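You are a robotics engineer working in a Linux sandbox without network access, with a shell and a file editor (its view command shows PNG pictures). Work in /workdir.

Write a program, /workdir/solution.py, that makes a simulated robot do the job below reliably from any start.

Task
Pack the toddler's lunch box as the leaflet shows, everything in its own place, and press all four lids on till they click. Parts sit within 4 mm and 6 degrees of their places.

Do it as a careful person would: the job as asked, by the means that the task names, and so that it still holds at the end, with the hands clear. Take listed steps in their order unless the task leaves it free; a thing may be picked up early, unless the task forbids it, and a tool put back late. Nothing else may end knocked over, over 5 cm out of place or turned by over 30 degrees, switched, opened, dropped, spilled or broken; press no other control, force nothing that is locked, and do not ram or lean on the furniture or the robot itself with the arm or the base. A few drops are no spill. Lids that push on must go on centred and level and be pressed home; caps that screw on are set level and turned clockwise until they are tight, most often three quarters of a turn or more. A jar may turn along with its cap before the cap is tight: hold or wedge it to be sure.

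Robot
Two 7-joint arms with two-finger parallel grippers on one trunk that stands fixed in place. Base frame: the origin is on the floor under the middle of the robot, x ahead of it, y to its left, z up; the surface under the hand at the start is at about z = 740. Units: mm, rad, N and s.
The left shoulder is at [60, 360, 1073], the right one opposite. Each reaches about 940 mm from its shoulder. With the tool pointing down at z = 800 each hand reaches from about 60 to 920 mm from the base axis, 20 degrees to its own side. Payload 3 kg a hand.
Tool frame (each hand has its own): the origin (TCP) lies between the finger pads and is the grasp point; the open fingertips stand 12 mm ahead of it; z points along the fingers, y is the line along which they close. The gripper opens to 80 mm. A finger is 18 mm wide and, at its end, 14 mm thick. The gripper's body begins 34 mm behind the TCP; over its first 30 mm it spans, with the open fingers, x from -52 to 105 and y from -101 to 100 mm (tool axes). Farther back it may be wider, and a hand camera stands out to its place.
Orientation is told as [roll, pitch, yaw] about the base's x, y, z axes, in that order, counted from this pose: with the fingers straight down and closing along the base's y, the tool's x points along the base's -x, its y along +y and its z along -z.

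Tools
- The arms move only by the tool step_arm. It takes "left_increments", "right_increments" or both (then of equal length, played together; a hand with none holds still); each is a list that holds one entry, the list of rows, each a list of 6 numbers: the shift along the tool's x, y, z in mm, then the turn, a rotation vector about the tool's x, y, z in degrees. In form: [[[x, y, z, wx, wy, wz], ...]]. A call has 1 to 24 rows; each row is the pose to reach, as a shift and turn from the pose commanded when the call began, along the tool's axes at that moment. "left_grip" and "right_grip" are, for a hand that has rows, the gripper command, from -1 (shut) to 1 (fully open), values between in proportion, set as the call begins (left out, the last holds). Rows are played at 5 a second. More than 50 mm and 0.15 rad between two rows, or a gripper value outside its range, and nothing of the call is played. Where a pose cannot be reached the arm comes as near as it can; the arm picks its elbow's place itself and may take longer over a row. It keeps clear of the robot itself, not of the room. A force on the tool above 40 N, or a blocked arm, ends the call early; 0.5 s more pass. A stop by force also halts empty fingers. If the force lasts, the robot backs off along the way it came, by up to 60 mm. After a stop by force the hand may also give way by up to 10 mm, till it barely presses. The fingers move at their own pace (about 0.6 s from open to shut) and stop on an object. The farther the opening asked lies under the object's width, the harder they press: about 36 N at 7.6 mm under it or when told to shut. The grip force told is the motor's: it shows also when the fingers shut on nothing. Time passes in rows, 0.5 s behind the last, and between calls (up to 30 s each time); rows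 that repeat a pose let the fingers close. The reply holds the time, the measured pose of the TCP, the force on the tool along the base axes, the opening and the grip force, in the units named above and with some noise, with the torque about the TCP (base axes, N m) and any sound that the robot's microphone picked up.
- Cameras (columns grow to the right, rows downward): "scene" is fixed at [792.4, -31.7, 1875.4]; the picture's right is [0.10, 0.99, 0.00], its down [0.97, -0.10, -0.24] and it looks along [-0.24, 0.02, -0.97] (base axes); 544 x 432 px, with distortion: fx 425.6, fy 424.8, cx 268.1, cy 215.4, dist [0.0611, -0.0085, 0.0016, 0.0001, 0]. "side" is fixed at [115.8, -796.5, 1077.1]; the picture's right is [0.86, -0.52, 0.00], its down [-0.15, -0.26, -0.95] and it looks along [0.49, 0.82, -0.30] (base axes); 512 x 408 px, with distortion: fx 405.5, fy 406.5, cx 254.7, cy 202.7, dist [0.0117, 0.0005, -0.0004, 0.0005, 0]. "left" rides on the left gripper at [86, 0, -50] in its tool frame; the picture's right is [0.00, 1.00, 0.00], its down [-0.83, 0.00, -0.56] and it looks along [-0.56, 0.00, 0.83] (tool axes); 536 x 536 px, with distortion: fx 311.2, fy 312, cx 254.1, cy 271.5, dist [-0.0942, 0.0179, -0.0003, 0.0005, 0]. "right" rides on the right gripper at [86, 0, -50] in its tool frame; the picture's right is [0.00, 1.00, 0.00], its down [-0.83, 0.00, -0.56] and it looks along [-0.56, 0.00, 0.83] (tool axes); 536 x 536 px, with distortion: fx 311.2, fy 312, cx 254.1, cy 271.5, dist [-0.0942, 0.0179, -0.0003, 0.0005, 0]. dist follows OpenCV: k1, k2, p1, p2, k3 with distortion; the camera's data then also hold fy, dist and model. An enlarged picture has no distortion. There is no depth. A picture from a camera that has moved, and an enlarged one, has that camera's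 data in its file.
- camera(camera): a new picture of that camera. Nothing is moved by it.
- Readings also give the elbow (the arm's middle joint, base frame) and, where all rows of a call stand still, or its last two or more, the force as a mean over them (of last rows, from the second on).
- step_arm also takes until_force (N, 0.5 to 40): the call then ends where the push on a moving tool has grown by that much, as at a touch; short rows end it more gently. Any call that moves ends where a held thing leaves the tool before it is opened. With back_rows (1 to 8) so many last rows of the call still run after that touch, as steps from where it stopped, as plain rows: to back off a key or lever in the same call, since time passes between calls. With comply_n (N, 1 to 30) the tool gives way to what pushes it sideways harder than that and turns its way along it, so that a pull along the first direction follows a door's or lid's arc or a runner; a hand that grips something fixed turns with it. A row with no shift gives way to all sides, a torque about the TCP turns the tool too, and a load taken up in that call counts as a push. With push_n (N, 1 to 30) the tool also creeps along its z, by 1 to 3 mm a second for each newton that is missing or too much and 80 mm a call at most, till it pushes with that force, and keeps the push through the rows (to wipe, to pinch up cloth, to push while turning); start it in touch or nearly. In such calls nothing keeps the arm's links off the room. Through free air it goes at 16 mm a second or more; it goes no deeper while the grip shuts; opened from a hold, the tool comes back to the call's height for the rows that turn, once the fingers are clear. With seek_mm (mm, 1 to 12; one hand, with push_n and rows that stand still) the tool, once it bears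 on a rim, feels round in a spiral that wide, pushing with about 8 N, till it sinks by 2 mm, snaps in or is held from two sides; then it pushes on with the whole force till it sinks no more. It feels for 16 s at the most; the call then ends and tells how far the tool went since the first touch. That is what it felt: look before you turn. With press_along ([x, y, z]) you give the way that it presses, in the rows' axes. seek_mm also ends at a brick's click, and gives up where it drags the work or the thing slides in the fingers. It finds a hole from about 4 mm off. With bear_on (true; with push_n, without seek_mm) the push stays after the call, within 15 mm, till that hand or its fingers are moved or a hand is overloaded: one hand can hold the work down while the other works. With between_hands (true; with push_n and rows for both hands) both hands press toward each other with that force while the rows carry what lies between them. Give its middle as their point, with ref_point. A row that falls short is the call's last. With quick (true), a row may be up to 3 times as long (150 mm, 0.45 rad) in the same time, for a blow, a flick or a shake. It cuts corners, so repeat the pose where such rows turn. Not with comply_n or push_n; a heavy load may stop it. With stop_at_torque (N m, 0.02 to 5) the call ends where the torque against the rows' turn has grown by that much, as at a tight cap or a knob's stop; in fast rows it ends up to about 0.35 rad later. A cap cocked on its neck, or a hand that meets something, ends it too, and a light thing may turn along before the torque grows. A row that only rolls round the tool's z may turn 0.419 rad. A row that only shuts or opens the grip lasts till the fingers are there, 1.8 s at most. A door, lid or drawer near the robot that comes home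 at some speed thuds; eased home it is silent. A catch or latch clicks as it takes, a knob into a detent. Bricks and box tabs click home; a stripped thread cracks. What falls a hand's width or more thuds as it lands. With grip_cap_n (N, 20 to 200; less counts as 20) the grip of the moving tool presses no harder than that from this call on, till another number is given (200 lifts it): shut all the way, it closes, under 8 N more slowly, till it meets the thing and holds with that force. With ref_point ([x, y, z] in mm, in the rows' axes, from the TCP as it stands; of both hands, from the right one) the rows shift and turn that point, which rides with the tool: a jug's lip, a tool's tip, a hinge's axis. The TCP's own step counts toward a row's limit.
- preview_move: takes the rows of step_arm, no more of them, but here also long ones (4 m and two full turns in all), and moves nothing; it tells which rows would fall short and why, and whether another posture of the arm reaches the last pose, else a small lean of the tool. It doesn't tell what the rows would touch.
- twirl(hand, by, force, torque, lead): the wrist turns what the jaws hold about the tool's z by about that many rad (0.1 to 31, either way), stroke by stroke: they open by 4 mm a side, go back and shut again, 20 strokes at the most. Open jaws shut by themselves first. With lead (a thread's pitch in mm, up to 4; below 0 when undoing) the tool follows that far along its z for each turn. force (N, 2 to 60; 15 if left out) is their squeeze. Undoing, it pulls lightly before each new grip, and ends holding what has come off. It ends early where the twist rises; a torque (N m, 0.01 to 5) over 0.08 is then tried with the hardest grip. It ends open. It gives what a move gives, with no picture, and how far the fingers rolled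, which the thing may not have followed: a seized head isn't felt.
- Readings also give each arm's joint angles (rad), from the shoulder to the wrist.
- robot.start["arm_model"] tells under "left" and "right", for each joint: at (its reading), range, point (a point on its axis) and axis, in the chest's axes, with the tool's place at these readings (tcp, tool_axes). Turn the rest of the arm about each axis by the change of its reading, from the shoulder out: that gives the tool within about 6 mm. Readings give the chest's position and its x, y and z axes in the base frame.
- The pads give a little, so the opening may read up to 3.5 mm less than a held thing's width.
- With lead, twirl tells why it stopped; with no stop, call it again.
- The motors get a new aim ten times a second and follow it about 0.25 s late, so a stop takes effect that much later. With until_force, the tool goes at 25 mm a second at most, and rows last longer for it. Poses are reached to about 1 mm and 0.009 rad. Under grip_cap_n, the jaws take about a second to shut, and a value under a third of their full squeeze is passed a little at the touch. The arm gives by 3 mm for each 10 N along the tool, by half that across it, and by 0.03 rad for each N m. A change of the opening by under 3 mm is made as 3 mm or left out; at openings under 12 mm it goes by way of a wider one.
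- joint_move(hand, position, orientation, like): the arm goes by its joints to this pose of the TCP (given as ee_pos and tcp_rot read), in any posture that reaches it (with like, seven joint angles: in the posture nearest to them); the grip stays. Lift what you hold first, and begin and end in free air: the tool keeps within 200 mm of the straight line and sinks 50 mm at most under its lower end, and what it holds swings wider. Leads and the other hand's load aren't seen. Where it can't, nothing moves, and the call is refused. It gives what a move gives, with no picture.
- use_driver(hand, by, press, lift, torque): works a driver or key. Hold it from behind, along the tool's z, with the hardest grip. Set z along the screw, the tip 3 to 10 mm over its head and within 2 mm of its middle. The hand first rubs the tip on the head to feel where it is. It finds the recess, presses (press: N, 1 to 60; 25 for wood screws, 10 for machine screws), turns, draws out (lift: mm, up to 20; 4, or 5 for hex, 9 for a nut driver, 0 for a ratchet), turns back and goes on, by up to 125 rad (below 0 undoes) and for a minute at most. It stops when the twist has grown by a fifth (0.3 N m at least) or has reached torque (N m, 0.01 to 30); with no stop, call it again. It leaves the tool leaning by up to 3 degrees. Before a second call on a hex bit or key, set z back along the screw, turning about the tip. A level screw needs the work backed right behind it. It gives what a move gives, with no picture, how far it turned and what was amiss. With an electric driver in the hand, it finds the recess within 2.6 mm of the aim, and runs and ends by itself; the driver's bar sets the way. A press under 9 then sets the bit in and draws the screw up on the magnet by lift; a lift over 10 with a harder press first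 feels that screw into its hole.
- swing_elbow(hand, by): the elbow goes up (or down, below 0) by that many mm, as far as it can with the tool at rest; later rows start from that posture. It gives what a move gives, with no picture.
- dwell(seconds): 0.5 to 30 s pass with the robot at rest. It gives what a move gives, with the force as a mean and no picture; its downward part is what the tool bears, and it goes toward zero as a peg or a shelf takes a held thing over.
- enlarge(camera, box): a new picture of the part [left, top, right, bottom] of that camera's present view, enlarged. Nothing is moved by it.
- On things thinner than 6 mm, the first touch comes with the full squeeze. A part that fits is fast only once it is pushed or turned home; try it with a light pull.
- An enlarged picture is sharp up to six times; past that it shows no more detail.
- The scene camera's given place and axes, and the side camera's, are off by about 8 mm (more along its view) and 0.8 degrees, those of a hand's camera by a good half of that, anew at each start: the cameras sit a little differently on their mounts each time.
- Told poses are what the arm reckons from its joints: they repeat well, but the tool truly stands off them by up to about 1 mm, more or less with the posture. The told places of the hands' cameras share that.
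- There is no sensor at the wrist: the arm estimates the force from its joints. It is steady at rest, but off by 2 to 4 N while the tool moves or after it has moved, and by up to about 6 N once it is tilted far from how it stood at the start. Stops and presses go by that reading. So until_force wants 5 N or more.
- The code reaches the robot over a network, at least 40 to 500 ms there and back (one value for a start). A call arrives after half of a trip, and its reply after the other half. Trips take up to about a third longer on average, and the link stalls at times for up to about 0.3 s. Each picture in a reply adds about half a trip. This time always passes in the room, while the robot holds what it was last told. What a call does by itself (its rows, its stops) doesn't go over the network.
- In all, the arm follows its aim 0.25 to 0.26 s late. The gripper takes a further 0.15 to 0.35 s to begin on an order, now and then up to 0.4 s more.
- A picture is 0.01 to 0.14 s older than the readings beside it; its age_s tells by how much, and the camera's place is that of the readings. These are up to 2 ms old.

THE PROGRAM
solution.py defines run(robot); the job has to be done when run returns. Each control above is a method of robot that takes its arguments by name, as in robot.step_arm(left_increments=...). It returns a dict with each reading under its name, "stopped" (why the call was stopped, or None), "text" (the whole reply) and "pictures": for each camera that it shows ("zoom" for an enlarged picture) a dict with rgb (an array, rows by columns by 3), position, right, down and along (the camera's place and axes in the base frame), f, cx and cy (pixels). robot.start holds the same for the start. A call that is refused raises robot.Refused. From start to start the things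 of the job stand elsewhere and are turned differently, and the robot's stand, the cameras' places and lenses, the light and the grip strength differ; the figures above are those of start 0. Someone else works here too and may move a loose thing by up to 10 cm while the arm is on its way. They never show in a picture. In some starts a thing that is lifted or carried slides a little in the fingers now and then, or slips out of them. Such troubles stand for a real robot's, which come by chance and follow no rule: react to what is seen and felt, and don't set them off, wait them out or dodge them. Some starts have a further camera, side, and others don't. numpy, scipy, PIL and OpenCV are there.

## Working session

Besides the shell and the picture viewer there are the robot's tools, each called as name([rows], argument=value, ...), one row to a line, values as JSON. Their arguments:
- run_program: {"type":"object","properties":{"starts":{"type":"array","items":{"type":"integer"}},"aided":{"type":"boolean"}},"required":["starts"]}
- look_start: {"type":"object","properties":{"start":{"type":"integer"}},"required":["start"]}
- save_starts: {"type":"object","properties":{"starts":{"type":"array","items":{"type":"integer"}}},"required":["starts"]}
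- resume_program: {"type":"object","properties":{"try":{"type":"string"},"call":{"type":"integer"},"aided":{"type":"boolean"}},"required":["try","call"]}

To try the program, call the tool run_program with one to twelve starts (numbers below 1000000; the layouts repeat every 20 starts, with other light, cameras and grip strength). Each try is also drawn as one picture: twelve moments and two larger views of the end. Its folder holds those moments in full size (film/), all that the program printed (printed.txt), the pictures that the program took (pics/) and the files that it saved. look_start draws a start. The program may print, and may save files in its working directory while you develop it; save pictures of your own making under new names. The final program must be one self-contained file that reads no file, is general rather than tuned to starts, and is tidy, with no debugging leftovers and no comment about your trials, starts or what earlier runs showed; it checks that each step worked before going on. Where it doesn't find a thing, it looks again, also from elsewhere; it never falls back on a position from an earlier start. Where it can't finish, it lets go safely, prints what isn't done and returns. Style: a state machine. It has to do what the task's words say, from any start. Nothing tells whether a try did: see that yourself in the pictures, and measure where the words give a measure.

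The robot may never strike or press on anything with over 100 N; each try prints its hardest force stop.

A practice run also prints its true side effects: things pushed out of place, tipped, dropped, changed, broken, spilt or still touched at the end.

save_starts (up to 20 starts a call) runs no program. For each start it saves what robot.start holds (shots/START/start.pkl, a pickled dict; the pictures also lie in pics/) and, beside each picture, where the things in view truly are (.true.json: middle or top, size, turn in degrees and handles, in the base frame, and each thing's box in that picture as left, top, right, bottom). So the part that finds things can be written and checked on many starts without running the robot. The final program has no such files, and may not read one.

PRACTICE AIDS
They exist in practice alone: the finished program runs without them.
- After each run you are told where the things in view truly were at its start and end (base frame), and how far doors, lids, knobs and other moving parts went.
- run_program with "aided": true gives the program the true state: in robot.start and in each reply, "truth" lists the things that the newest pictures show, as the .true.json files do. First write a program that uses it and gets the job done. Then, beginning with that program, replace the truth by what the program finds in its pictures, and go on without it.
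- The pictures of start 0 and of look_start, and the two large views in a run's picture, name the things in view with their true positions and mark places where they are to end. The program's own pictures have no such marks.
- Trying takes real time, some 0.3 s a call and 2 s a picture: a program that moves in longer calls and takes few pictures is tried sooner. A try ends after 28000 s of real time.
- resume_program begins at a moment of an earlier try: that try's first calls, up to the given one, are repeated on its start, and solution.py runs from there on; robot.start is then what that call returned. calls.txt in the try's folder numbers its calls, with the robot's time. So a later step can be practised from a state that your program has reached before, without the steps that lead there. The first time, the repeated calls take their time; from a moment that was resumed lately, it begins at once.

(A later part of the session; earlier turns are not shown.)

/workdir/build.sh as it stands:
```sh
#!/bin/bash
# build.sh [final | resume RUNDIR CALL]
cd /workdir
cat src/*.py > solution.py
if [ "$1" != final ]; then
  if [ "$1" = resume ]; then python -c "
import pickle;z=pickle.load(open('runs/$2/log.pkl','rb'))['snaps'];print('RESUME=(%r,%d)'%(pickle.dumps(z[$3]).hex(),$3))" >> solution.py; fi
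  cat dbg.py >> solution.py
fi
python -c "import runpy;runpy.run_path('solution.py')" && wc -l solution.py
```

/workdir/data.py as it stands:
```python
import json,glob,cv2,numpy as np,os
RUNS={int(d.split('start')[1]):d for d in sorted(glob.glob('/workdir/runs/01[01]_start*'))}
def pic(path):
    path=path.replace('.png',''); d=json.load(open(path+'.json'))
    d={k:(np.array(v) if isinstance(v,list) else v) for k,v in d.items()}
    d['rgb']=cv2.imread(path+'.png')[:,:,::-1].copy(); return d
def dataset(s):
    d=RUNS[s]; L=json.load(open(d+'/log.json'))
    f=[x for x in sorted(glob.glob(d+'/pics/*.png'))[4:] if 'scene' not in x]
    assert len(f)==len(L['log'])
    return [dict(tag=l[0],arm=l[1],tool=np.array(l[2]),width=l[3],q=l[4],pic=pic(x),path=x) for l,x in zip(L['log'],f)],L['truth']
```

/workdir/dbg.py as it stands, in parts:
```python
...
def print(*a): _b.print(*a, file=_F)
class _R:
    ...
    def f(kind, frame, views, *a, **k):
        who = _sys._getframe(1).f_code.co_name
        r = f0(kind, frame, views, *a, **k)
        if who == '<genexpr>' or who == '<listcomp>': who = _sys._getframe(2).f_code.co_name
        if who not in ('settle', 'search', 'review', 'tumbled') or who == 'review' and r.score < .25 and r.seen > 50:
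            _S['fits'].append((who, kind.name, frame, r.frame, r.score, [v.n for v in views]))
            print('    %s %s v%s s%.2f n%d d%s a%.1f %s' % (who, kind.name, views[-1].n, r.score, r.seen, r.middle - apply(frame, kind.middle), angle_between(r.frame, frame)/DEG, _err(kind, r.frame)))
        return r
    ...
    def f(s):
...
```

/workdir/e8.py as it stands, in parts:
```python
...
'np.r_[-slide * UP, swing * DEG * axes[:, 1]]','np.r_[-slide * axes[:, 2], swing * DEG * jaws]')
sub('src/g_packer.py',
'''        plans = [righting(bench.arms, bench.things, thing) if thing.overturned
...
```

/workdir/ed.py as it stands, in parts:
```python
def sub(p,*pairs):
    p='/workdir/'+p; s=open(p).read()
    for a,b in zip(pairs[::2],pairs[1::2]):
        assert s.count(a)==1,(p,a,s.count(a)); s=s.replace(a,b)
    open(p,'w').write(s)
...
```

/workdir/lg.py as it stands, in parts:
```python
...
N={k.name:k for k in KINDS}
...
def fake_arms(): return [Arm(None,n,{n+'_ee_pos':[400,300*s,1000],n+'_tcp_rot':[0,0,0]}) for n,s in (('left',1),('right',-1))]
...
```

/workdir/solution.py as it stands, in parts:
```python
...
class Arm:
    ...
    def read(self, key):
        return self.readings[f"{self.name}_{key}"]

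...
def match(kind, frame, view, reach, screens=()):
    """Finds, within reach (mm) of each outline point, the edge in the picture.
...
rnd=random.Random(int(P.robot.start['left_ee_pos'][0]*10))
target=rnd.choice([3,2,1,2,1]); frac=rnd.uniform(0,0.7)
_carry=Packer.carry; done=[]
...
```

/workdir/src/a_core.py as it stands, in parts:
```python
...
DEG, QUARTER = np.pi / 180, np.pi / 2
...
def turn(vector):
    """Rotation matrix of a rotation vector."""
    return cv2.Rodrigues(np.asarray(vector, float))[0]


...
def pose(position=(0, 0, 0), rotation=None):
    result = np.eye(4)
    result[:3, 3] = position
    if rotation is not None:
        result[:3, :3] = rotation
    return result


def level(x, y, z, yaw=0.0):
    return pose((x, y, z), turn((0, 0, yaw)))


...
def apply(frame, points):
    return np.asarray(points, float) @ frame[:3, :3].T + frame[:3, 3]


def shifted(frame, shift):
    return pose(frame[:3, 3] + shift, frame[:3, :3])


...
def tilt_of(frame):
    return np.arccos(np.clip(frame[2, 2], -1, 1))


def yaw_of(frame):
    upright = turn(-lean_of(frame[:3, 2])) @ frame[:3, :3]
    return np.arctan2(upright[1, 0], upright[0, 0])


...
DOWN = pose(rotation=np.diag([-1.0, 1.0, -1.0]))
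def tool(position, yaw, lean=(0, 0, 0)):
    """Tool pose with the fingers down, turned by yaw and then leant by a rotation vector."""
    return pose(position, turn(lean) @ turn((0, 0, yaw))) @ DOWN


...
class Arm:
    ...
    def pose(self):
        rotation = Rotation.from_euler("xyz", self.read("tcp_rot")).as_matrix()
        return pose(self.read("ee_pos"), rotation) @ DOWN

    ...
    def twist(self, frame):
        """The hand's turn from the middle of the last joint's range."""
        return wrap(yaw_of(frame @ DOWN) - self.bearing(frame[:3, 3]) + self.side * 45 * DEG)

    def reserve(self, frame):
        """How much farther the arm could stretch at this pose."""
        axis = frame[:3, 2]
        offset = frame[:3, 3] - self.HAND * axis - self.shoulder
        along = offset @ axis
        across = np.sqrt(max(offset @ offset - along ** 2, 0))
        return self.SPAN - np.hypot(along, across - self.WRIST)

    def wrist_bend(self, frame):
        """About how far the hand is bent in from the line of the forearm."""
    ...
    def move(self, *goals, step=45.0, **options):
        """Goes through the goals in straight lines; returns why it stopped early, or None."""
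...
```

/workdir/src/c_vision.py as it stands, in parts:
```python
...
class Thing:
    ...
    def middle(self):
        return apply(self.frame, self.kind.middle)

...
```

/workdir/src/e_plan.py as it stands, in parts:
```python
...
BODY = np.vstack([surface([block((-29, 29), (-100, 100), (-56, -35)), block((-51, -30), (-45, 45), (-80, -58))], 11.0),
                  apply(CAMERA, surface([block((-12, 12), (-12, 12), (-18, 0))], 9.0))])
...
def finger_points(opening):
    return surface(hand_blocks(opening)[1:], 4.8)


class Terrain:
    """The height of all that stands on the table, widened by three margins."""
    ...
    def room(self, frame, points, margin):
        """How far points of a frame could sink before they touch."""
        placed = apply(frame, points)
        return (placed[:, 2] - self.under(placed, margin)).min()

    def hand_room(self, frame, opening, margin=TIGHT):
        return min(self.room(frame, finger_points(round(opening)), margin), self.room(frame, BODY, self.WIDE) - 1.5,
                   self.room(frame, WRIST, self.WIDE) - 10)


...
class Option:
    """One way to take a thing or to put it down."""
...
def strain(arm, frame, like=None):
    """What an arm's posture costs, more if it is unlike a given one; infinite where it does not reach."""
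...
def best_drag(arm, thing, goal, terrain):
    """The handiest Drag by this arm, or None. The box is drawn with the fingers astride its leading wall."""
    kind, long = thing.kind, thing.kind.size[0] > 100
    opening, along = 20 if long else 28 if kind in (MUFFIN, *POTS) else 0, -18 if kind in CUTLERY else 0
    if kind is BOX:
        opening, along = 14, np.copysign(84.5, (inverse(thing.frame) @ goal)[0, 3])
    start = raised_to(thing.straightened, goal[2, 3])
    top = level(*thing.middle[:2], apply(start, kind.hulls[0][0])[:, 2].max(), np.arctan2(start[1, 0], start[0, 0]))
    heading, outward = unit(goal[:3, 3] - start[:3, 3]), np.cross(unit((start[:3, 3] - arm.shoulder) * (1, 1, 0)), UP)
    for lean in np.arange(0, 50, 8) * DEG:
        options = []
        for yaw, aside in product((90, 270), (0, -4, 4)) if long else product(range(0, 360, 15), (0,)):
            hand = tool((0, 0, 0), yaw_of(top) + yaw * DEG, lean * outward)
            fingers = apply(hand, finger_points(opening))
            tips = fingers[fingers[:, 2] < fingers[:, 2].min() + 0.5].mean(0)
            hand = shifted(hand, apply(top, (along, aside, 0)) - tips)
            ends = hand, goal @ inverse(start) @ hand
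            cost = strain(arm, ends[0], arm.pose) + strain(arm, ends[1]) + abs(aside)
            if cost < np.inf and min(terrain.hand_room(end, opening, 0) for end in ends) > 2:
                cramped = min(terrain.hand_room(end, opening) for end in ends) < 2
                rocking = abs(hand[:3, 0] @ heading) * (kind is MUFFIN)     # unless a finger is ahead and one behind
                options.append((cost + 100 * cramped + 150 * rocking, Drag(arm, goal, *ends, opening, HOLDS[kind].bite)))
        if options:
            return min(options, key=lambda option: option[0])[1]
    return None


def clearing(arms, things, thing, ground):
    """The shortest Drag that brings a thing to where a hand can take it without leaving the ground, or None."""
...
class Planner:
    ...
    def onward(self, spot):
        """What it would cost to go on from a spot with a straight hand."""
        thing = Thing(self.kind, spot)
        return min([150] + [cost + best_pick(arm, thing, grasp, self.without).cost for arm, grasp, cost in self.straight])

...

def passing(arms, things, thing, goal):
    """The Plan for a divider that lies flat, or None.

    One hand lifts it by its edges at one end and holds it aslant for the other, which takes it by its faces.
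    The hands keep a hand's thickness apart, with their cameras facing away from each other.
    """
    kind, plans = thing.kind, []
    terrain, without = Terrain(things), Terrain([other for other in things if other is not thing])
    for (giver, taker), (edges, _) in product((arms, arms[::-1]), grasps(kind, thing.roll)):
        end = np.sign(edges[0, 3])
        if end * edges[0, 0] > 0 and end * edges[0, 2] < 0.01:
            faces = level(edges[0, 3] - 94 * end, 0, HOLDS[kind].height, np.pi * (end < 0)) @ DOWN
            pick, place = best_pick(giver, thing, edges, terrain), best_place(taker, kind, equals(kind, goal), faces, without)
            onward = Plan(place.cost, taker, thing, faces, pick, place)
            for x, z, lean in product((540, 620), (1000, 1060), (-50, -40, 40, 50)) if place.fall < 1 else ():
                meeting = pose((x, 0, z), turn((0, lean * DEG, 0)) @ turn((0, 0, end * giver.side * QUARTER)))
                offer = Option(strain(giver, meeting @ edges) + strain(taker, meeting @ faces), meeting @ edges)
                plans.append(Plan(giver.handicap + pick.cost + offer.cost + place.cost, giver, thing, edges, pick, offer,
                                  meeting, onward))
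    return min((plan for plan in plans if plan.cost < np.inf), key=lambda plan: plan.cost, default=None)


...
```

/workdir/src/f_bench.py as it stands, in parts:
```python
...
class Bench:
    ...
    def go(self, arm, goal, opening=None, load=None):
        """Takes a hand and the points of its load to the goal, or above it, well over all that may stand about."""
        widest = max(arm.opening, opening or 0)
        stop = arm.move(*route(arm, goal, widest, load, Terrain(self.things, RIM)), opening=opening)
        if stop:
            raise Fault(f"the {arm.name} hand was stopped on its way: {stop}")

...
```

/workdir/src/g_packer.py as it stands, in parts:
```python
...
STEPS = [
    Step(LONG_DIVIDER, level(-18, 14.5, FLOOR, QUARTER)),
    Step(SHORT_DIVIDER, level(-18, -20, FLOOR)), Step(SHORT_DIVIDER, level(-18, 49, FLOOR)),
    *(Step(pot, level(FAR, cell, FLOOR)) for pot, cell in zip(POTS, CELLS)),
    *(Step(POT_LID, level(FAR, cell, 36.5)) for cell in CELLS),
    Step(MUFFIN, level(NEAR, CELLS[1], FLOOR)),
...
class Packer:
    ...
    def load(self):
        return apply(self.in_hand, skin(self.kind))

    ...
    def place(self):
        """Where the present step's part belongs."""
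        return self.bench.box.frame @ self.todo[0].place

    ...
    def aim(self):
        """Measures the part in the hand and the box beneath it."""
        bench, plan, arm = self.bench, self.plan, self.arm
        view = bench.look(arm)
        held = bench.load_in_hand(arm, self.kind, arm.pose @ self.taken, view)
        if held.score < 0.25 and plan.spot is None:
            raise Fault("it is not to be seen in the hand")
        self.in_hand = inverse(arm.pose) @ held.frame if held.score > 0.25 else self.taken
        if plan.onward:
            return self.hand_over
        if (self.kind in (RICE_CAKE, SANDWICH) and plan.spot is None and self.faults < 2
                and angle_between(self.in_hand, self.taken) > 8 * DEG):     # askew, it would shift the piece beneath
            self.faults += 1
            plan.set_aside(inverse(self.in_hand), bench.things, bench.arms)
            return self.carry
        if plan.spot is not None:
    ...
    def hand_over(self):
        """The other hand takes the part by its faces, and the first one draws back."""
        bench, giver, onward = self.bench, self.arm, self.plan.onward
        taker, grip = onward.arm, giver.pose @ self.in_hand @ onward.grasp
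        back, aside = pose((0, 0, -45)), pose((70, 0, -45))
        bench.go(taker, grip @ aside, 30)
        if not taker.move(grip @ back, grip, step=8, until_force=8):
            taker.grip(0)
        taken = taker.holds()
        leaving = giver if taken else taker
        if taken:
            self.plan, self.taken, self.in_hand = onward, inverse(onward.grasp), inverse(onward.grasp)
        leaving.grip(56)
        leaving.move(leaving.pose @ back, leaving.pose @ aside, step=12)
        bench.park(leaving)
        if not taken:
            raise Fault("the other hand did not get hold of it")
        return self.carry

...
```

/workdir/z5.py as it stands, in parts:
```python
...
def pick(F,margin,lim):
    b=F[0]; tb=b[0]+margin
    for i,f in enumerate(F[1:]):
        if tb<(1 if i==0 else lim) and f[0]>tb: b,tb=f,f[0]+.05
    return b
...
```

View /workdir/c.png

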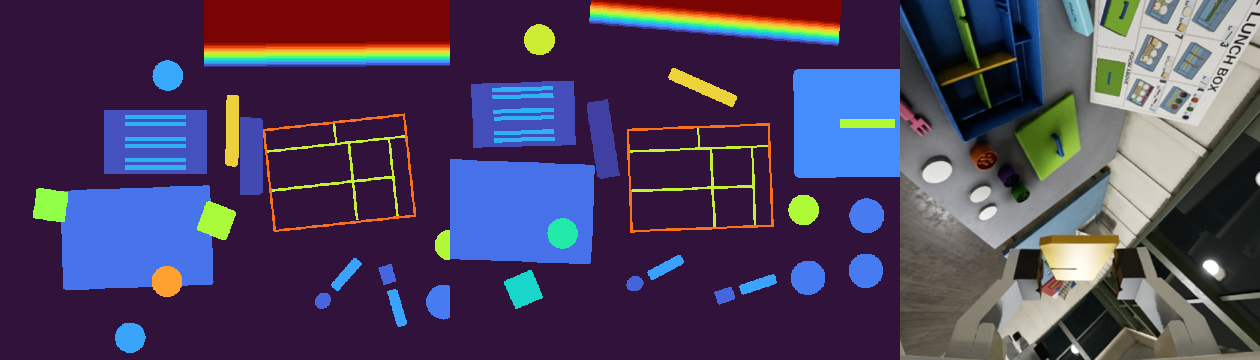

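```bash
cd /workdir; cat ed.py; cat > e9.py <<'EOF'
from ed import *
sub('e_plan','''    for lean in np.arange(0, 50, 8) * DEG:
        options = []
        for yaw, aside in product((90, 270), (0, -4, 4)) if long else product(range(0, 360, 15), (0,)):
            hand = tool((0, 0, 0), yaw_of(top) + yaw * DEG, lean * outward)
''','''    axes, yaws, asides = [outward], range(0, 360, 15), (0,)
    if long and thing.roll:
        axes, yaws, asides = [outward, top[:3, 0], -top[:3, 0]], (90, 270, 82, 262, 98, 278), (0, -10, 10)
    elif long:
        yaws, asides = (90, 270), (0, -4, 4)
    for lean, axis in product(np.arange(0, 50, 8) * DEG, axes):
        options = []
        for yaw, aside in product(yaws, asides):
            hand = tool((0, 0, 0), yaw_of(top) + yaw * DEG, lean * axis)
''')
sub('e_plan','''            for x, z, lean in product((540, 620), (1000, 1060), (-50, -40, 40, 50)) if place.fall < 1 else ():
                meeting = pose((x, 0, z), turn((0, lean * DEG, 0)) @ turn((0, 0, end * giver.side * QUARTER)))
                offer = Option(strain(giver, meeting @ edges) + strain(taker, meeting @ faces), meeting @ edges)
''','''            for x, z, lean in product((460, 500, 540, 580), (960, 1020), (-45, 45)) if place.fall < 1 else ():
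                meeting = pose((x, 0, z), turn((0, lean * DEG, 0)) @ turn((0, 0, end * giver.side * QUARTER)))
                offer = Option(sum(max(strain(arm, meeting @ grasp @ step) for step in (np.eye(4), BACK, ASIDE))
                                   for arm, grasp in ((giver, edges), (taker, faces))), meeting @ edges)
''')
sub('e_plan','''def passing(arms''','''BACK, ASIDE = pose((0, 0, -45)), pose((70, 0, -45))      # the way of a hand that leaves the other


def passing(arms''')
sub('g_packer','''        back, aside = pose((0, 0, -45)), pose((70, 0, -45))
        bench.go(taker, grip @ aside, 30)
        if not taker.move(grip @ back, grip, step=8, until_force=8):''','''        bench.go(taker, grip @ ASIDE, 40)
        if not taker.move(grip @ BACK, grip, step=8, until_force=8):''')
sub('g_packer','leaving.pose @ back, leaving.pose @ aside','leaving.pose @ BACK, leaving.pose @ ASIDE')
sub('g_packer','if held.score > 0.25 else self.taken','if held.score > (0.5 if plan.onward else 0.25) else self.taken')
EOF
python e9.py; cat > a2.py <<'EOF'
from lg import *
for c in ('162','167'):
    w,ground=pickle.load(open('case_%s.pkl'%c,'rb')); W=[Thing(N[k],f) for k,f in w]; t=W[-1]; arms=fake_arms(); t0=time.time()
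    d=clearing(arms,W,t,ground); print(c,time.time()-t0,d and (d.arm.name,d.start[:3,3],d.end[:3,3],tilt_of(d.start@DOWN)/DEG))
    if d:
        t.frame=d.goal; p=passing(arms,W,t,W[0].frame@STEPS[2].place)
        if p:
            print(p.cost,p.arm.name,p.pick.cost,p.spot[:3,3],p.spot[:3,2])
            for a,g in ((p.arm,p.grasp),(p.onward.arm,p.onward.grasp)): print('  ',a.name,[('%.0f'%a.reserve(p.spot@g@s),'%.0f'%(a.wrist_bend(p.spot@g@s)/DEG),'%.0f'%(a.twist(p.spot@g@s)/DEG)) for s in (np.eye(4),BACK,ASIDE)])
EOF
python a2.py
```

```text
def sub(p,*pairs):
    p='/workdir/'+p; s=open(p).read()
    for a,b in zip(pairs[::2],pairs[1::2]):
        assert s.count(a)==1,(p,a,s.count(a)); s=s.replace(a,b)
    open(p,'w').write(s)
def cut(p,a,b,new):
    p='/workdir/'+p; s=open(p).read(); i=s.index(a); j=s.index(b,i+1) if b else len(s)
    open(p,'w').write(s[:i]+new+s[j:])
162 0.2707991600036621 None
167 0.2988772392272949 NoneTraceback (most recent call last):
  File "/workdir/e9.py", line 2, in <module>
    sub('e_plan','''    for lean in np.arange(0, 50, 8) * DEG:
    ~~~^^^^^^^^^^^^^^^^^^^^^^^^^^^^^^^^^^^^^^^^^^^^^^^^^^^^^^^
            options = []
            ^^^^^^^^^^^^
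    ...<10 lines>...
                hand = tool((0, 0, 0), yaw_of(top) + yaw * DEG, lean * axis)
                ^^^^^^^^^^^^^^^^^^^^^^^^^^^^^^^^^^^^^^^^^^^^^^^^^^^^^^^^^^^^
    ''')
    ^^^^
  File "/workdir/ed.py", line 2, in sub
    p='/workdir/'+p; s=open(p).read()
                       ~~~~^^^
FileNotFoundError: [Errno 2] No such file or directory: '/workdir/e_plan'
```

```bash
cd /workdir; sed -i "s#p='/workdir/'+p;#p='/workdir/'+(p if '.' in p else 'src/'+p+'.py');#" ed.py; python e9.py; python a2.py
```

```text
162 0.75606369972229 None
167 0.08661460876464844 ('left', array([766.5, 205.4, 755.7]), array([785.2, 198.5, 755.9]), np.float64(0.0))
43.35885815383854 left 14.190053510106484 [ 460.    0. 1020.] [0.7 0.  0.7]
   left [('382', '18', '-8'), ('393', '27', '-5'), ('442', '25', '-12')]
   right [('114', '94', '8'), ('78', '101', '10'), ('103', '100', '16')]
```

```bash
cd /workdir; cat > a3.py <<'EOF'
from lg import *
w,ground=pickle.load(open('case_162.pkl','rb')); W=[Thing(N[k],f) for k,f in w]; t=W[-1]; arms=fake_arms()
T=Terrain(W[:-1]); top=level(*t.middle[:2],744.5,np.arctan2(t.frame[1,0],t.frame[0,0]))
for along in (0,30,50):
  for lean in (0,8,16,-8):
    best=[]
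    for yaw,aside in product((90,270,82,262,98,278),(0,-10,10)):
        hand=tool((0,0,0),yaw_of(top)+yaw*DEG,lean*DEG*top[:3,0]); f=apply(hand,finger_points(20)); tips=f[f[:,2]<f[:,2].min()+.5].mean(0)
        hand=shifted(hand,apply(top,(along,aside,0))-tips)
        best.append((min(T.hand_room(hand,20,0),T.hand_room(shifted(hand,(-140,0,0)),20,0)),T.room(hand,finger_points(20),0),T.room(hand,BODY,8)-1.5,T.room(shifted(hand,(-140,0,0)),BODY,8)-1.5,yaw,aside))
    print(along,lean,np.array(max(best)))
EOF
python a3.py
```

```text
0 0 [-6.   4.5 -6.  12.9 98.   0. ]
0 8 [ -2.    4.4  -2.    8.4 278.  -10. ]
0 16 [ -2.9   4.5  -2.9   2.7 270.    0. ]
0 -8 [ -9.2   4.5  -9.2  -9.2 270.   10. ]
30 0 [ -6.    4.5  -6.   12.9 278.    0. ]
30 8 [ -2.4   4.4  -2.4  -0.7 262.  -10. ]
30 16 [ -2.4   4.3  -2.4   5.9 262.  -10. ]
30 -8 [ -9.2   4.5  -9.2  -9.2 270.   10. ]
50 0 [ -6.    4.5  -6.   12.9 278.    0. ]
50 8 [ -1.8   4.4  -1.8   8.  278.  -10. ]
50 16 [ -1.9   4.3  -1.9   6.3 262.  -10. ]
50 -8 [ -9.2   4.5  -9.2  -9.2 270.   10. ]
```

```bash
cd /workdir; ./build.sh resume 050_start164 98; cat >> solution.py <<'EOF'
HOOK='''
P.todo=STEPS[2:3]
for t in b.loose: t.perched=t.overturned
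'''
EOF
```

```text
2225 solution.py
```

resume_program(try="050_start164", call=98, aided=true)

```text
start 164: the program ran to its end; ended at 330 s after 48 calls; force stops 0; side effects: none; picture: runs/051_start164/film.png
truly, at the start (base frame, mm): lunch box middle [644.0, 8.0, 768.0], turned -94.0 degrees; long divider middle [791.0, 270.0, 764.0], turned -93.0 degrees; short divider middle [719.0, 274.0, 764.0], turned -93.0 degrees; short divider middle [755.0, 272.0, 764.0], turned -93.0 degrees; purple snack pot middle [604.0, -299.0, 759.0], turned 125.0 degrees; green snack pot middle [614.0, -403.0, 759.0], turned -75.0 degrees; orange snack pot middle [573.0, -189.0, 759.0], turned 66.0 degrees; sandwich square middle [497.0, 367.0, 760.0], turned -69.0 degrees; rice cake middle [596.0, 237.0, 758.0], turned -46.0 degrees; sandwich square middle [481.0, 250.0, 756.0], turned -66.0 degrees; rice cake middle [688.0, 456.0, 748.0], turned -180.0 degrees; mini muffin middle [895.0, 303.0, 760.0], turned 145.0 degrees; ice pack middle [830.0, 33.0, 763.0], turned -66.0 degrees; chunky spoon middle [466.0, 90.0, 748.0], turned -95.0 degrees; chunky fork middle [504.0, -35.0, 748.0], turned -82.0 degrees; snack pot lid middle [480.0, -172.0, 745.0], turned 180.0 degrees
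truly, at the end (base frame, mm): lunch box middle [647.0, 8.0, 768.0], turned -94.0 degrees; long divider middle [630.0, 23.0, 762.0], turned -94.0 degrees; short divider middle [628.0, -11.0, 762.0], turned -4.0 degrees; short divider middle [633.0, 58.0, 762.0], turned 176.0 degrees; purple snack pot middle [604.0, -299.0, 759.0], turned 125.0 degrees; green snack pot middle [614.0, -403.0, 759.0], turned -75.0 degrees; orange snack pot middle [573.0, -189.0, 759.0], turned 66.0 degrees; sandwich square middle [497.0, 367.0, 760.0], turned -69.0 degrees; rice cake middle [596.0, 237.0, 758.0], turned -46.0 degrees; sandwich square middle [481.0, 250.0, 756.0], turned -66.0 degrees; rice cake middle [688.0, 456.0, 748.0], turned -180.0 degrees; mini muffin middle [895.0, 303.0, 760.0], turned 145.0 degrees; ice pack middle [830.0, 33.0, 763.0], turned -66.0 degrees; chunky spoon middle [466.0, 90.0, 748.0], turned -95.0 degrees; chunky fork middle [504.0, -35.0, 748.0], turned -82.0 degrees; snack pot lid middle [480.0, -172.0, 745.0], turned 180.0 degrees
```

```bash
cd /workdir; grep -v load_in_hand runs/051_start164/dbg.txt | cut -c1-220 | head -50
```

```text
FIND short divider #98 t223 cpu1 j3 0.4 0.2
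  plan left c74 at[714.7 178.3 749. ] pick t19 c35 o45 l4.0 g(55,p90) place z1041 fall0 VIA [ 460.    0. 1020.]
    relocate short divider v100 s0.96 n82 d[-0.7  0.2  0. ] a0.0 err[ 1.  -0.5  0. ] y5.9 t93/91
    relocate short divider v100 s0.96 n82 d[-0.8  0.3  0.1] a1.2 err[ 0.9 -0.4  0.1] y6.0 t92/91
    close_in short divider v102 s0.82 n82 d[-0.2 -0.  -0. ] a0.1 err[ 0.8 -0.5 -0. ] y6.0 t93/91
     #105 l [677.2 218.3 771.4] F[2.4 1.  1.5] w49.7/0.1 row 4 (left hand): the force on the tool changed by as much as w 
short divider: the jaws did not get hold of it
RECOVER short divider #110 t243 cpu1 j3 0.3 0.2
FIND short divider #112 t247 cpu1 j3 0.3 0.2
  plan left c64 at[713.8 178.5 749. ] pick t19 c26 o50 l4.1 g(55,p90) place z1041 fall0 VIA [ 460.    0. 1020.]
    relocate short divider v114 s0.96 n82 d[-0.2 -1.5 -0. ] a2.7 err[ 0.6 -0.  -0. ] y5.7 t93/92
    relocate short divider v114 s0.95 n82 d[-0.1 -1.6 -0.1] a2.7 err[ 0.7 -0.1 -0.1] y5.6 t93/92
    close_in short divider v116 s0.83 n82 d[-0.2 -0.3  0.2] a0.1 err[ 0.4 -0.3  0.1] y5.7 t93/92
     #119 l [675.6 214.  769.7] F[ 0.5 -0.3  1.6] w49.7/0.0 row 4 (left hand): the force on the tool changed by as much as w 
    grasp #120 w34.7/29.8
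     #129 l [ 425.1  257.9 1059.7] F[ 2.8 -0.2  3.1] w79.7/0.1  ['left hand out of reach, approached as far as the arm can: row 11 (row 11: joint 5, 6, 7 at its end (1 is at the shoulder); short by 16.0 mm and 0.105 ']
     #130 unwind
  HANDED right [ 487.1  -38.3 1041.6] w3.5/37.9
    follow_box lunch box v133 s1.00 n146 d[0.4 0.9 0.2] a0.0 err[ 0.9  0.3 -0.4] y-0.2 t0/0
    lower #137 d[ 0.7  0.8 -0. ] w3.5/37.7
     #142 r [632.4  64.8 792.3] F[ 1.1 -0.6  2.3] w0.0/29.7 row 9 (right hand): the force on the tool changed by as much as  
    follow_box lunch box v145 s1.00 n179 d[ 1.  -0.5  0.2] a0.1 err[-0.1 -0.2 -0.5] y-0.3 t0/0
    measure short divider v145 s0.95 n78 d[-0.2  0.4  0. ] a0.4 err[-0.6  0.4  0. ] y-0.5 t0/0
    CHECK off[-0.3  0.4  0. ] TRUE-err[-0.5  0.1  0. ] y0.0 t0/0
FIND  #145 t325 cpu3 j3 0.3 0.1
The lunch box is packed and shut.
END #146 t330 cpu3
```

```bash
cd /workdir; python - <<'EOF'
import glob,re,collections,os
C=collections.Counter(); n=0
for d in sorted(glob.glob('runs/0[2-4]*_start*')):
    f=d+'/dbg.txt' if os.path.exists(d+'/dbg.txt') else d+'/printed.txt'
    s=open(f).read()
    if 'emulated' in s or len(open(d+'/calls.txt').readlines())<300 and 'left the tool' not in s: continue
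    n+=1
    ks=[l.split(':')[0] for l in s.split('\n') if re.match(r'^[a-z ]+: .*(left the tool|slipped out|did not come up)',l)]
    for k in ks: C[k]+=1
    if any('divider' in k for k in ks): print(d,ks)
print(n,C)
EOF
sed -i 's/target=rnd.choice(\[3,2,1,2,1\]); frac=rnd.uniform(0,0.7)/target=rnd.choice([3,3,2,2,1]); frac=rnd.uniform(0.1,0.6)/' hk_div.txt; ./build.sh; cat hk_div.txt >> solution.py
```

```text
2224 solution.pyTraceback (most recent call last):
  File "<stdin>", line 6, in <module>
FileNotFoundError: [Errno 2] No such file or directory: 'runs/023_start42/calls.txt'
```

run_program(starts=[168,169,170,171,172,173,174,175], aided=true)

```text
start 168: the program ran to its end; ended at 279 s after 123 calls; force stops 0; side effects: none; picture: runs/052_start168/film.png
truly, at the start (base frame, mm): lunch box middle [524.0, 63.0, 768.0], turned -87.0 degrees; long divider middle [635.0, 296.0, 764.0], turned -89.0 degrees; short divider middle [563.0, 295.0, 764.0], turned -89.0 degrees; short divider middle [599.0, 295.0, 764.0], turned -89.0 degrees; purple snack pot middle [448.0, -260.0, 759.0], turned -93.0 degrees; green snack pot middle [450.0, -339.0, 759.0], turned -14.0 degrees; orange snack pot middle [462.0, -127.0, 759.0], turned -80.0 degrees; sandwich square middle [396.0, 476.0, 760.0], turned -170.0 degrees; rice cake middle [803.0, 373.0, 748.0], turned -135.0 degrees; sandwich square middle [426.0, 372.0, 761.0], turned -147.0 degrees; rice cake middle [583.0, 519.0, 748.0], turned -2.0 degrees; mini muffin middle [327.0, 277.0, 760.0], turned 101.0 degrees; ice pack middle [663.0, 54.0, 763.0], turned -103.0 degrees; chunky spoon middle [364.0, 117.0, 748.0], turned 88.0 degrees; chunky fork middle [317.0, -16.0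, 748.0], turned -85.0 degrees; snack pot lid middle [346.0, -143.0, 745.0], turned -100.0 degrees
truly, at the end (base frame, mm): lunch box middle [528.0, 63.0, 768.0], turned -87.0 degrees; long divider middle [510.0, 77.0, 762.0], turned -87.0 degrees; short divider middle [512.0, 42.0, 762.0], turned 3.0 degrees; short divider middle [508.0, 111.0, 762.0], turned 3.0 degrees; purple snack pot middle [448.0, -260.0, 759.0], turned -93.0 degrees; green snack pot middle [450.0, -339.0, 759.0], turned -14.0 degrees; orange snack pot middle [462.0, -127.0, 759.0], turned -80.0 degrees; sandwich square middle [396.0, 476.0, 760.0], turned -170.0 degrees; rice cake middle [803.0, 373.0, 748.0], turned -135.0 degrees; sandwich square middle [426.0, 372.0, 761.0], turned -147.0 degrees; rice cake middle [583.0, 519.0, 748.0], turned -2.0 degrees; mini muffin middle [327.0, 277.0, 760.0], turned 101.0 degrees; ice pack middle [663.0, 54.0, 763.0], turned -103.0 degrees; chunky spoon middle [364.0, 117.0, 748.0], turned 88.0 degrees; chunky fork middle [317.0, -16.0, 748.0], turned -85.0 degrees; snack pot lid middle [346.0, -143.0, 745.0], turned -100.0 degrees

start 169: the program ran to its end; ended at 343 s after 153 calls; force stops 0; side effects: none; picture: runs/052_start169/film.png
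truly, at the start (base frame, mm): lunch box middle [594.0, -94.0, 768.0], turned -87.0 degrees; long divider middle [765.0, 179.0, 764.0], turned -66.0 degrees; short divider middle [700.0, 150.0, 764.0], turned -66.0 degrees; short divider middle [732.0, 165.0, 764.0], turned -66.0 degrees; purple snack pot middle [601.0, -426.0, 759.0], turned -51.0 degrees; green snack pot middle [505.0, -567.0, 759.0], turned -164.0 degrees; orange snack pot middle [611.0, -272.0, 759.0], turned 31.0 degrees; sandwich square middle [441.0, 289.0, 758.0], turned -142.0 degrees; rice cake middle [432.0, 193.0, 754.0], turned 151.0 degrees; sandwich square middle [670.0, 349.0, 751.0], turned 34.0 degrees; rice cake middle [570.0, 179.0, 758.0], turned -96.0 degrees; mini muffin middle [469.0, 74.0, 770.0], turned 76.0 degrees; ice pack middle [757.0, -166.0, 763.0], turned 145.0 degrees; chunky spoon middle [440.0, -28.0, 748.0], turned -93.0 degrees; chunky fork middle [465.0, -178.0, 748.0], turned -91.0 degrees; snack pot lid middle [481.0, -296.0, 745.0], turned -76.0 degrees
truly, at the end (base frame, mm): lunch box middle [596.0, -94.0, 768.0], turned -87.0 degrees; long divider middle [577.0, -81.0, 762.0], turned -87.0 degrees; short divider middle [578.0, -116.0, 762.0], turned -177.0 degrees; short divider middle [576.0, -46.0, 762.0], turned 3.0 degrees; purple snack pot middle [601.0, -426.0, 759.0], turned -51.0 degrees; green snack pot middle [505.0, -567.0, 759.0], turned -164.0 degrees; orange snack pot middle [611.0, -272.0, 759.0], turned 31.0 degrees; sandwich square middle [441.0, 289.0, 758.0], turned -142.0 degrees; rice cake middle [432.0, 193.0, 754.0], turned 151.0 degrees; sandwich square middle [670.0, 349.0, 751.0], turned 34.0 degrees; rice cake middle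 [570.0, 179.0, 758.0], turned -96.0 degrees; mini muffin middle [469.0, 74.0, 770.0], turned 76.0 degrees; ice pack middle [757.0, -166.0, 763.0], turned 145.0 degrees; chunky spoon middle [440.0, -28.0, 748.0], turned -93.0 degrees; chunky fork middle [465.0, -178.0, 748.0], turned -91.0 degrees; snack pot lid middle [481.0, -296.0, 745.0], turned -76.0 degrees

start 170: the program ran to its end; ended at 302 s after 121 calls; force stops 0; side effects: none; picture: runs/052_start170/film.png
truly, at the start (base frame, mm): lunch box middle [695.0, -100.0, 768.0], turned -90.0 degrees; long divider middle [845.0, 200.0, 764.0], turned -84.0 degrees; short divider middle [773.0, 193.0, 764.0], turned -84.0 degrees; short divider middle [809.0, 196.0, 764.0], turned -84.0 degrees; purple snack pot middle [559.0, -361.0, 759.0], turned -166.0 degrees; green snack pot middle [653.0, -383.0, 759.0], turned 29.0 degrees; orange snack pot middle [572.0, -456.0, 759.0], turned 105.0 degrees; sandwich square middle [873.0, 17.0, 751.0], turned 150.0 degrees; rice cake middle [622.0, 298.0, 758.0], turned 162.0 degrees; sandwich square middle [665.0, 416.0, 751.0], turned 3.0 degrees; rice cake middle [625.0, 125.0, 758.0], turned 107.0 degrees; mini muffin middle [865.0, 365.0, 760.0], turned -106.0 degrees; ice pack middle [871.0, -142.0, 763.0], turned -83.0 degrees; chunky spoon middle [541.0, -37.0, 748.0], turned 83.0 degrees; chunky fork middle [546.0, -176.0, 748.0], turned -96.0 degrees; snack pot lid middle [540.0, -274.0, 745.0], turned -88.0 degrees
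truly, at the end (base frame, mm): lunch box middle [697.0, -100.0, 768.0], turned -90.0 degrees; long divider middle [679.0, -86.0, 762.0], turned -90.0 degrees; short divider middle [679.0, -120.0, 762.0], turned 0.0 degrees; short divider middle [679.0, -51.0, 762.0], turned 0.0 degrees; purple snack pot middle [559.0, -361.0, 759.0], turned -166.0 degrees; green snack pot middle [653.0, -383.0, 759.0], turned 29.0 degrees; orange snack pot middle [572.0, -456.0, 759.0], turned 105.0 degrees; sandwich square middle [873.0, 17.0, 751.0], turned 150.0 degrees; rice cake middle [622.0, 298.0, 758.0], turned 162.0 degrees; sandwich square middle [665.0, 416.0, 751.0], turned 3.0 degrees; rice cake middle [625.0, 125.0, 758.0], turned 107.0 degrees; mini muffin middle [865.0, 365.0, 760.0], turned -106.0 degrees; ice pack middle [871.0, -142.0, 763.0], turned -83.0 degrees; chunky spoon middle [541.0, -37.0, 748.0], turned 83.0 degrees; chunky fork middle [546.0, -176.0, 748.0], turned -96.0 degrees; snack pot lid middle [540.0, -274.0, 745.0], turned -88.0 degrees

start 171: the program ran to its end; ended at 324 s after 132 calls; force stops 0; side effects: none; picture: runs/052_start171/film.png
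truly, at the start (base frame, mm): lunch box middle [649.0, -92.0, 768.0], turned -90.0 degrees; long divider middle [827.0, 202.0, 764.0], turned -91.0 degrees; short divider middle [755.0, 202.0, 764.0], turned -91.0 degrees; short divider middle [791.0, 202.0, 764.0], turned -91.0 degrees; purple snack pot middle [546.0, -547.0, 759.0], turned 98.0 degrees; green snack pot middle [703.0, -273.0, 759.0], turned -24.0 degrees; orange snack pot middle [583.0, -262.0, 759.0], turned 112.0 degrees; sandwich square middle [484.0, 309.0, 757.0], turned -53.0 degrees; rice cake middle [492.0, 189.0, 756.0], turned -142.0 degrees; sandwich square middle [617.0, 384.0, 751.0], turned -129.0 degrees; rice cake middle [507.0, 108.0, 758.0], turned -90.0 degrees; mini muffin middle [648.0, 209.0, 770.0], turned -148.0 degrees; ice pack middle [821.0, -122.0, 763.0], turned -111.0 degrees; chunky spoon middle [481.0, -62.0, 748.0], turned 65.0 degrees; chunky fork middle [499.0, -217.0, 748.0], turned -95.0 degrees; snack pot lid middle [673.0, -444.0, 745.0], turned 169.0 degrees
truly, at the end (base frame, mm): lunch box middle [651.0, -92.0, 768.0], turned -90.0 degrees; long divider middle [633.0, -78.0, 762.0], turned -90.0 degrees; short divider middle [633.0, -113.0, 762.0], turned 0.0 degrees; short divider middle [633.0, -43.0, 762.0], turned -180.0 degrees; purple snack pot middle [546.0, -547.0, 759.0], turned 98.0 degrees; green snack pot middle [703.0, -273.0, 759.0], turned -24.0 degrees; orange snack pot middle [583.0, -262.0, 759.0], turned 112.0 degrees; sandwich square middle [484.0, 309.0, 757.0], turned -53.0 degrees; rice cake middle [492.0, 189.0, 756.0], turned -142.0 degrees; sandwich square middle [617.0, 384.0, 751.0], turned -129.0 degrees; rice cake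 middle [508.0, 108.0, 758.0], turned -90.0 degrees; mini muffin middle [648.0, 210.0, 770.0], turned -148.0 degrees; ice pack middle [821.0, -122.0, 763.0], turned -111.0 degrees; chunky spoon middle [481.0, -62.0, 748.0], turned 65.0 degrees; chunky fork middle [499.0, -217.0, 748.0], turned -95.0 degrees; snack pot lid middle [673.0, -444.0, 745.0], turned 169.0 degrees

start 172: the program ran to its end; ended at 265 s after 121 calls; force stops 0; side effects: none; picture: runs/052_start172/film.png
truly, at the start (base frame, mm): lunch box middle [619.0, 64.0, 768.0], turned -88.0 degrees; long divider middle [747.0, 359.0, 764.0], turned -81.0 degrees; short divider middle [676.0, 348.0, 764.0], turned -81.0 degrees; short divider middle [711.0, 354.0, 764.0], turned -81.0 degrees; purple snack pot middle [668.0, -231.0, 759.0], turned 160.0 degrees; green snack pot middle [441.0, -222.0, 759.0], turned 115.0 degrees; orange snack pot middle [780.0, -98.0, 759.0], turned -44.0 degrees; sandwich square middle [428.0, 156.0, 751.0], turned 104.0 degrees; rice cake middle [415.0, 394.0, 748.0], turned -171.0 degrees; sandwich square middle [581.0, 488.0, 758.0], turned -39.0 degrees; rice cake middle [468.0, 309.0, 758.0], turned -48.0 degrees; mini muffin middle [792.0, 125.0, 760.0], turned -173.0 degrees; ice pack middle [735.0, 50.0, 763.0], turned -90.0 degrees; chunky spoon middle [453.0, 79.0, 748.0], turned -11.0 degrees; chunky fork middle [491.0, -11.0, 748.0], turned -91.0 degrees; snack pot lid middle [463.0, -111.0, 745.0], turned -90.0 degrees
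truly, at the end (base frame, mm): lunch box middle [620.0, 64.0, 768.0], turned -88.0 degrees; long divider middle [602.0, 78.0, 762.0], turned -88.0 degrees; short divider middle [602.0, 113.0, 762.0], turned 2.0 degrees; short divider middle [603.0, 44.0, 762.0], turned 1.0 degrees; purple snack pot middle [668.0, -231.0, 759.0], turned 160.0 degrees; green snack pot middle [441.0, -222.0, 759.0], turned 115.0 degrees; orange snack pot middle [780.0, -98.0, 759.0], turned -44.0 degrees; sandwich square middle [428.0, 156.0, 751.0], turned 104.0 degrees; rice cake middle [415.0, 394.0, 748.0], turned -171.0 degrees; sandwich square middle [581.0, 488.0, 758.0], turned -39.0 degrees; rice cake middle [468.0, 309.0, 758.0], turned -48.0 degrees; mini muffin middle [792.0, 125.0, 760.0], turned -173.0 degrees; ice pack middle [735.0, 50.0, 763.0], turned -90.0 degrees; chunky spoon middle [453.0, 79.0, 748.0], turned -11.0 degrees; chunky fork middle [491.0, -11.0, 748.0], turned -91.0 degrees; snack pot lid middle [463.0, -111.0, 745.0], turned -90.0 degrees

start 173: the program ran to its end; ended at 274 s after 121 calls; force stops 0; side effects: none; picture: runs/052_start173/film.png
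truly, at the start (base frame, mm): lunch box middle [652.0, -42.0, 768.0], turned 96.0 degrees; long divider middle [796.0, 240.0, 764.0], turned -90.0 degrees; short divider middle [724.0, 240.0, 764.0], turned -90.0 degrees; short divider middle [760.0, 240.0, 764.0], turned -90.0 degrees; purple snack pot middle [649.0, -536.0, 759.0], turned -51.0 degrees; green snack pot middle [634.0, -435.0, 759.0], turned -86.0 degrees; orange snack pot middle [593.0, -220.0, 759.0], turned -71.0 degrees; sandwich square middle [464.0, 144.0, 751.0], turned 123.0 degrees; rice cake middle [474.0, 271.0, 748.0], turned -57.0 degrees; sandwich square middle [575.0, 365.0, 759.0], turned 22.0 degrees; rice cake middle [667.0, 467.0, 748.0], turned -82.0 degrees; mini muffin middle [866.0, 206.0, 760.0], turned 31.0 degrees; ice pack middle [851.0, 9.0, 763.0], turned 88.0 degrees; chunky spoon middle [495.0, -1.0, 748.0], turned -94.0 degrees; chunky fork middle [486.0, -129.0, 748.0], turned -146.0 degrees; snack pot lid middle [589.0, -320.0, 745.0], turned 0.0 degrees
truly, at the end (base frame, mm): lunch box middle [654.0, -43.0, 768.0], turned 96.0 degrees; long divider middle [674.0, -56.0, 762.0], turned -84.0 degrees; short divider middle [670.0, -21.0, 762.0], turned 6.0 degrees; short divider middle [678.0, -90.0, 762.0], turned 7.0 degrees; purple snack pot middle [649.0, -536.0, 759.0], turned -51.0 degrees; green snack pot middle [634.0, -435.0, 759.0], turned -86.0 degrees; orange snack pot middle [593.0, -220.0, 759.0], turned -71.0 degrees; sandwich square middle [464.0, 144.0, 751.0], turned 123.0 degrees; rice cake middle [474.0, 271.0, 748.0], turned -57.0 degrees; sandwich square middle [575.0, 365.0, 759.0], turned 22.0 degrees; rice cake middle [667.0, 467.0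, 748.0], turned -82.0 degrees; mini muffin middle [866.0, 206.0, 760.0], turned 31.0 degrees; ice pack middle [851.0, 9.0, 763.0], turned 88.0 degrees; chunky spoon middle [495.0, -1.0, 748.0], turned -94.0 degrees; chunky fork middle [486.0, -129.0, 748.0], turned -146.0 degrees; snack pot lid middle [589.0, -320.0, 745.0], turned 0.0 degrees

start 174: the program ran to its end; ended at 415 s after 219 calls; force stops 0; side effects: none; picture: runs/052_start174/film.png
truly, at the start (base frame, mm): lunch box middle [695.0, 0.0, 768.0], turned -90.0 degrees; long divider middle [880.0, 234.0, 764.0], turned -95.0 degrees; short divider middle [808.0, 240.0, 764.0], turned -95.0 degrees; short divider middle [844.0, 237.0, 764.0], turned -95.0 degrees; purple snack pot middle [582.0, -520.0, 759.0], turned -142.0 degrees; green snack pot middle [680.0, -402.0, 759.0], turned 15.0 degrees; orange snack pot middle [880.0, -108.0, 759.0], turned -176.0 degrees; sandwich square middle [830.0, 442.0, 751.0], turned 31.0 degrees; rice cake middle [633.0, 194.0, 758.0], turned 57.0 degrees; sandwich square middle [585.0, 381.0, 761.0], turned -93.0 degrees; rice cake middle [535.0, 201.0, 753.0], turned 176.0 degrees; mini muffin middle [510.0, 295.0, 760.0], turned 73.0 degrees; ice pack middle [859.0, 40.0, 763.0], turned 27.0 degrees; chunky spoon middle [551.0, 87.0, 748.0], turned 90.0 degrees; chunky fork middle [567.0, -64.0, 748.0], turned -110.0 degrees; snack pot lid middle [590.0, -178.0, 745.0], turned -71.0 degrees
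truly, at the end (base frame, mm): lunch box middle [695.0, 0.0, 768.0], turned -90.0 degrees; long divider middle [880.0, 234.0, 764.0], turned -95.0 degrees; short divider middle [808.0, 240.0, 764.0], turned -95.0 degrees; short divider middle [844.0, 237.0, 764.0], turned -95.0 degrees; purple snack pot middle [582.0, -520.0, 759.0], turned -142.0 degrees; green snack pot middle [680.0, -402.0, 759.0], turned 15.0 degrees; orange snack pot middle [880.0, -108.0, 759.0], turned -176.0 degrees; sandwich square middle [830.0, 442.0, 751.0], turned 31.0 degrees; rice cake middle [633.0, 194.0, 758.0], turned 57.0 degrees; sandwich square middle [585.0, 381.0, 761.0], turned -93.0 degrees; rice cake middle [535.0, 201.0, 753.0], turned 176.0 degrees; mini muffin middle [510.0, 295.0, 760.0], turned 73.0 degrees; ice pack middle [859.0, 40.0, 763.0], turned 27.0 degrees; chunky spoon middle [551.0, 87.0, 748.0], turned 90.0 degrees; chunky fork middle [567.0, -64.0, 748.0], turned -110.0 degrees; snack pot lid middle [590.0, -178.0, 745.0], turned -71.0 degrees

start 175: the program ran to its end; ended at 282 s after 124 calls; force stops 0; side effects: none; picture: runs/052_start175/film.png
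truly, at the start (base frame, mm): lunch box middle [604.0, -123.0, 768.0], turned -88.0 degrees; long divider middle [801.0, 189.0, 764.0], turned -87.0 degrees; short divider middle [729.0, 185.0, 764.0], turned -87.0 degrees; short divider middle [765.0, 187.0, 764.0], turned -87.0 degrees; purple snack pot middle [531.0, -322.0, 759.0], turned 168.0 degrees; green snack pot middle [546.0, -445.0, 759.0], turned -158.0 degrees; orange snack pot middle [761.0, -137.0, 759.0], turned 88.0 degrees; sandwich square middle [476.0, 130.0, 761.0], turned -161.0 degrees; rice cake middle [578.0, 52.0, 748.0], turned 176.0 degrees; sandwich square middle [583.0, 372.0, 757.0], turned 179.0 degrees; rice cake middle [534.0, 246.0, 758.0], turned 132.0 degrees; mini muffin middle [425.0, 211.0, 760.0], turned 167.0 degrees; ice pack middle [753.0, 11.0, 763.0], turned 78.0 degrees; chunky spoon middle [444.0, -16.0, 748.0], turned 125.0 degrees; chunky fork middle [440.0, -172.0, 748.0], turned 65.0 degrees; snack pot lid middle [448.0, -303.0, 745.0], turned -91.0 degrees
truly, at the end (base frame, mm): lunch box middle [605.0, -123.0, 768.0], turned -88.0 degrees; long divider middle [587.0, -109.0, 762.0], turned -88.0 degrees; short divider middle [588.0, -144.0, 762.0], turned -178.0 degrees; short divider middle [586.0, -75.0, 762.0], turned 2.0 degrees; purple snack pot middle [531.0, -322.0, 759.0], turned 168.0 degrees; green snack pot middle [546.0, -445.0, 759.0], turned -158.0 degrees; orange snack pot middle [761.0, -137.0, 759.0], turned 88.0 degrees; sandwich square middle [476.0, 130.0, 761.0], turned -161.0 degrees; rice cake middle [578.0, 52.0, 748.0], turned 176.0 degrees; sandwich square middle [583.0, 372.0, 757.0], turned 179.0 degrees; rice cake middle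 [534.0, 246.0, 758.0], turned 132.0 degrees; mini muffin middle [425.0, 211.0, 760.0], turned 167.0 degrees; ice pack middle [753.0, 11.0, 763.0], turned 78.0 degrees; chunky spoon middle [444.0, -16.0, 748.0], turned 125.0 degrees; chunky fork middle [440.0, -172.0, 748.0], turned 65.0 degrees; snack pot lid middle [448.0, -303.0, 745.0], turned -91.0 degrees
```

```bash
cd /workdir; python rep.py 052 | cut -c1-150 | grep -v "^  SEEK"; head -24 runs/052_start174/dbg.txt | cut -c1-250; grep -c HANDED runs/052*/dbg.txt | tr '\n' ' '
```

```text
== 052_start168 ['END #123 t279 cpu35']
  long divider: emulated drop 3 0.13 at [596.3 228.8 857.4]
  short divider: off[ 3.  -0.6  0. ] TRUE-err[-0.9  0.1  0. ] y0.0 t0/0
== 052_start169 ['END #153 t343 cpu36']
  long divider: emulated drop 3 0.11 at [720.4 118.6 857.7]
  DRAWN CLEAR
  long divider: via [460.   0. 960.]
  long divider: the other hand did not get hold of it
== 052_start170 ['END #121 t302 cpu33']
  short divider: off[ 4.4 -1.1  0. ] TRUE-err[-1.  0.  0.] y0.0 t0/0
  short divider: emulated drop 1 0.29 at [744.2  98.3 853.4]
== 052_start171 ['END #132 t324 cpu34']
  short divider: emulated drop 1 0.43 at [681.6  56.1 854.1]
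  short divider: via [460.   0. 960.]
== 052_start172 ['END #121 t265 cpu34']
  short divider: emulated drop 2 0.22 at [638.7 253.6 853.7]
== 052_start173 ['END #121 t273 cpu36']
  long divider: emulated drop 3 0.11 at [767.4 169.8 857.7]
== 052_start174 ['END #219 t415 cpu45']
  long divider: there is none that a hand can take
  Not done: long divider, short divider, short divider
== 052_start175 ['END #124 t282 cpu33']
  short divider: #65 l [688.6  94.8 854.5] F[-0.2 -0.4  0.4] w14.4/0.0  ['heard: thud']
  short divider: emulated drop 2 0.17 at [688.4  94.7 854.6]
    calibrate lunch box v17 s0.92 n1130 d[0. 0. 0.] a0.0 err[ 0.1 -0.3 -0.6] y-0.1 t0/0
    calibrate lunch box v32 s1.00 n1166 d[0. 0. 0.] a0.0 err[ 0.6 -1.2 -0.6] y-0.1 t0/0
 mounts [array([-1.7,  3.5, -0.4,  0.2,  0.1,  0.3]), array([ 0.3, -1.1,  8.7, -0.3, -0.4, -0. ])] missing {}
FIND long divider #32 t61 cpu27 j3 0.1 0.5
long divider: there is none that a hand can take
RECOVER long divider #32 t61 cpu27 j3 0.1 0.5
FIND long divider #32 t61 cpu27 j3 0.1 0.5
long divider: there is none that a hand can take
RECOVER long divider #50 t116 cpu29 j3 0.1 0.5
FIND long divider #50 t116 cpu29 j3 0.1 0.5
long divider: there is none that a hand can take
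RECOVER long divider #68 t148 cpu31 j3 0.2 0.2
FIND long divider #68 t148 cpu31 j3 0.2 0.2
long divider: there is none that a hand can take
RECOVER long divider #86 t180 cpu33 j3 0.4 0.1
FIND long divider #86 t180 cpu33 j3 0.4 0.1
     #97 unwind
long divider: there is none that a hand can take
RECOVER long divider #105 t212 cpu34 j3 0.3 0.1
FIND long divider #105 t212 cpu34 j3 0.3 0.1
long divider: there is none that a hand can take
RECOVER long divider #123 t244 cpu36 j3 0.4 0.4
FIND long divider #123 t244 cpu36 j3 0.4 0.4
     #125 unwind
runs/052_start168/dbg.txt:0 runs/052_start169/dbg.txt:1 runs/052_start170/dbg.txt:0 runs/052_start171/dbg.txt:1 runs/052_start172/dbg.txt:0 runs/052_start173/dbg.txt:0 runs/052_start174/dbg.txt:0 runs/052_start175/dbg.txt:0 
```

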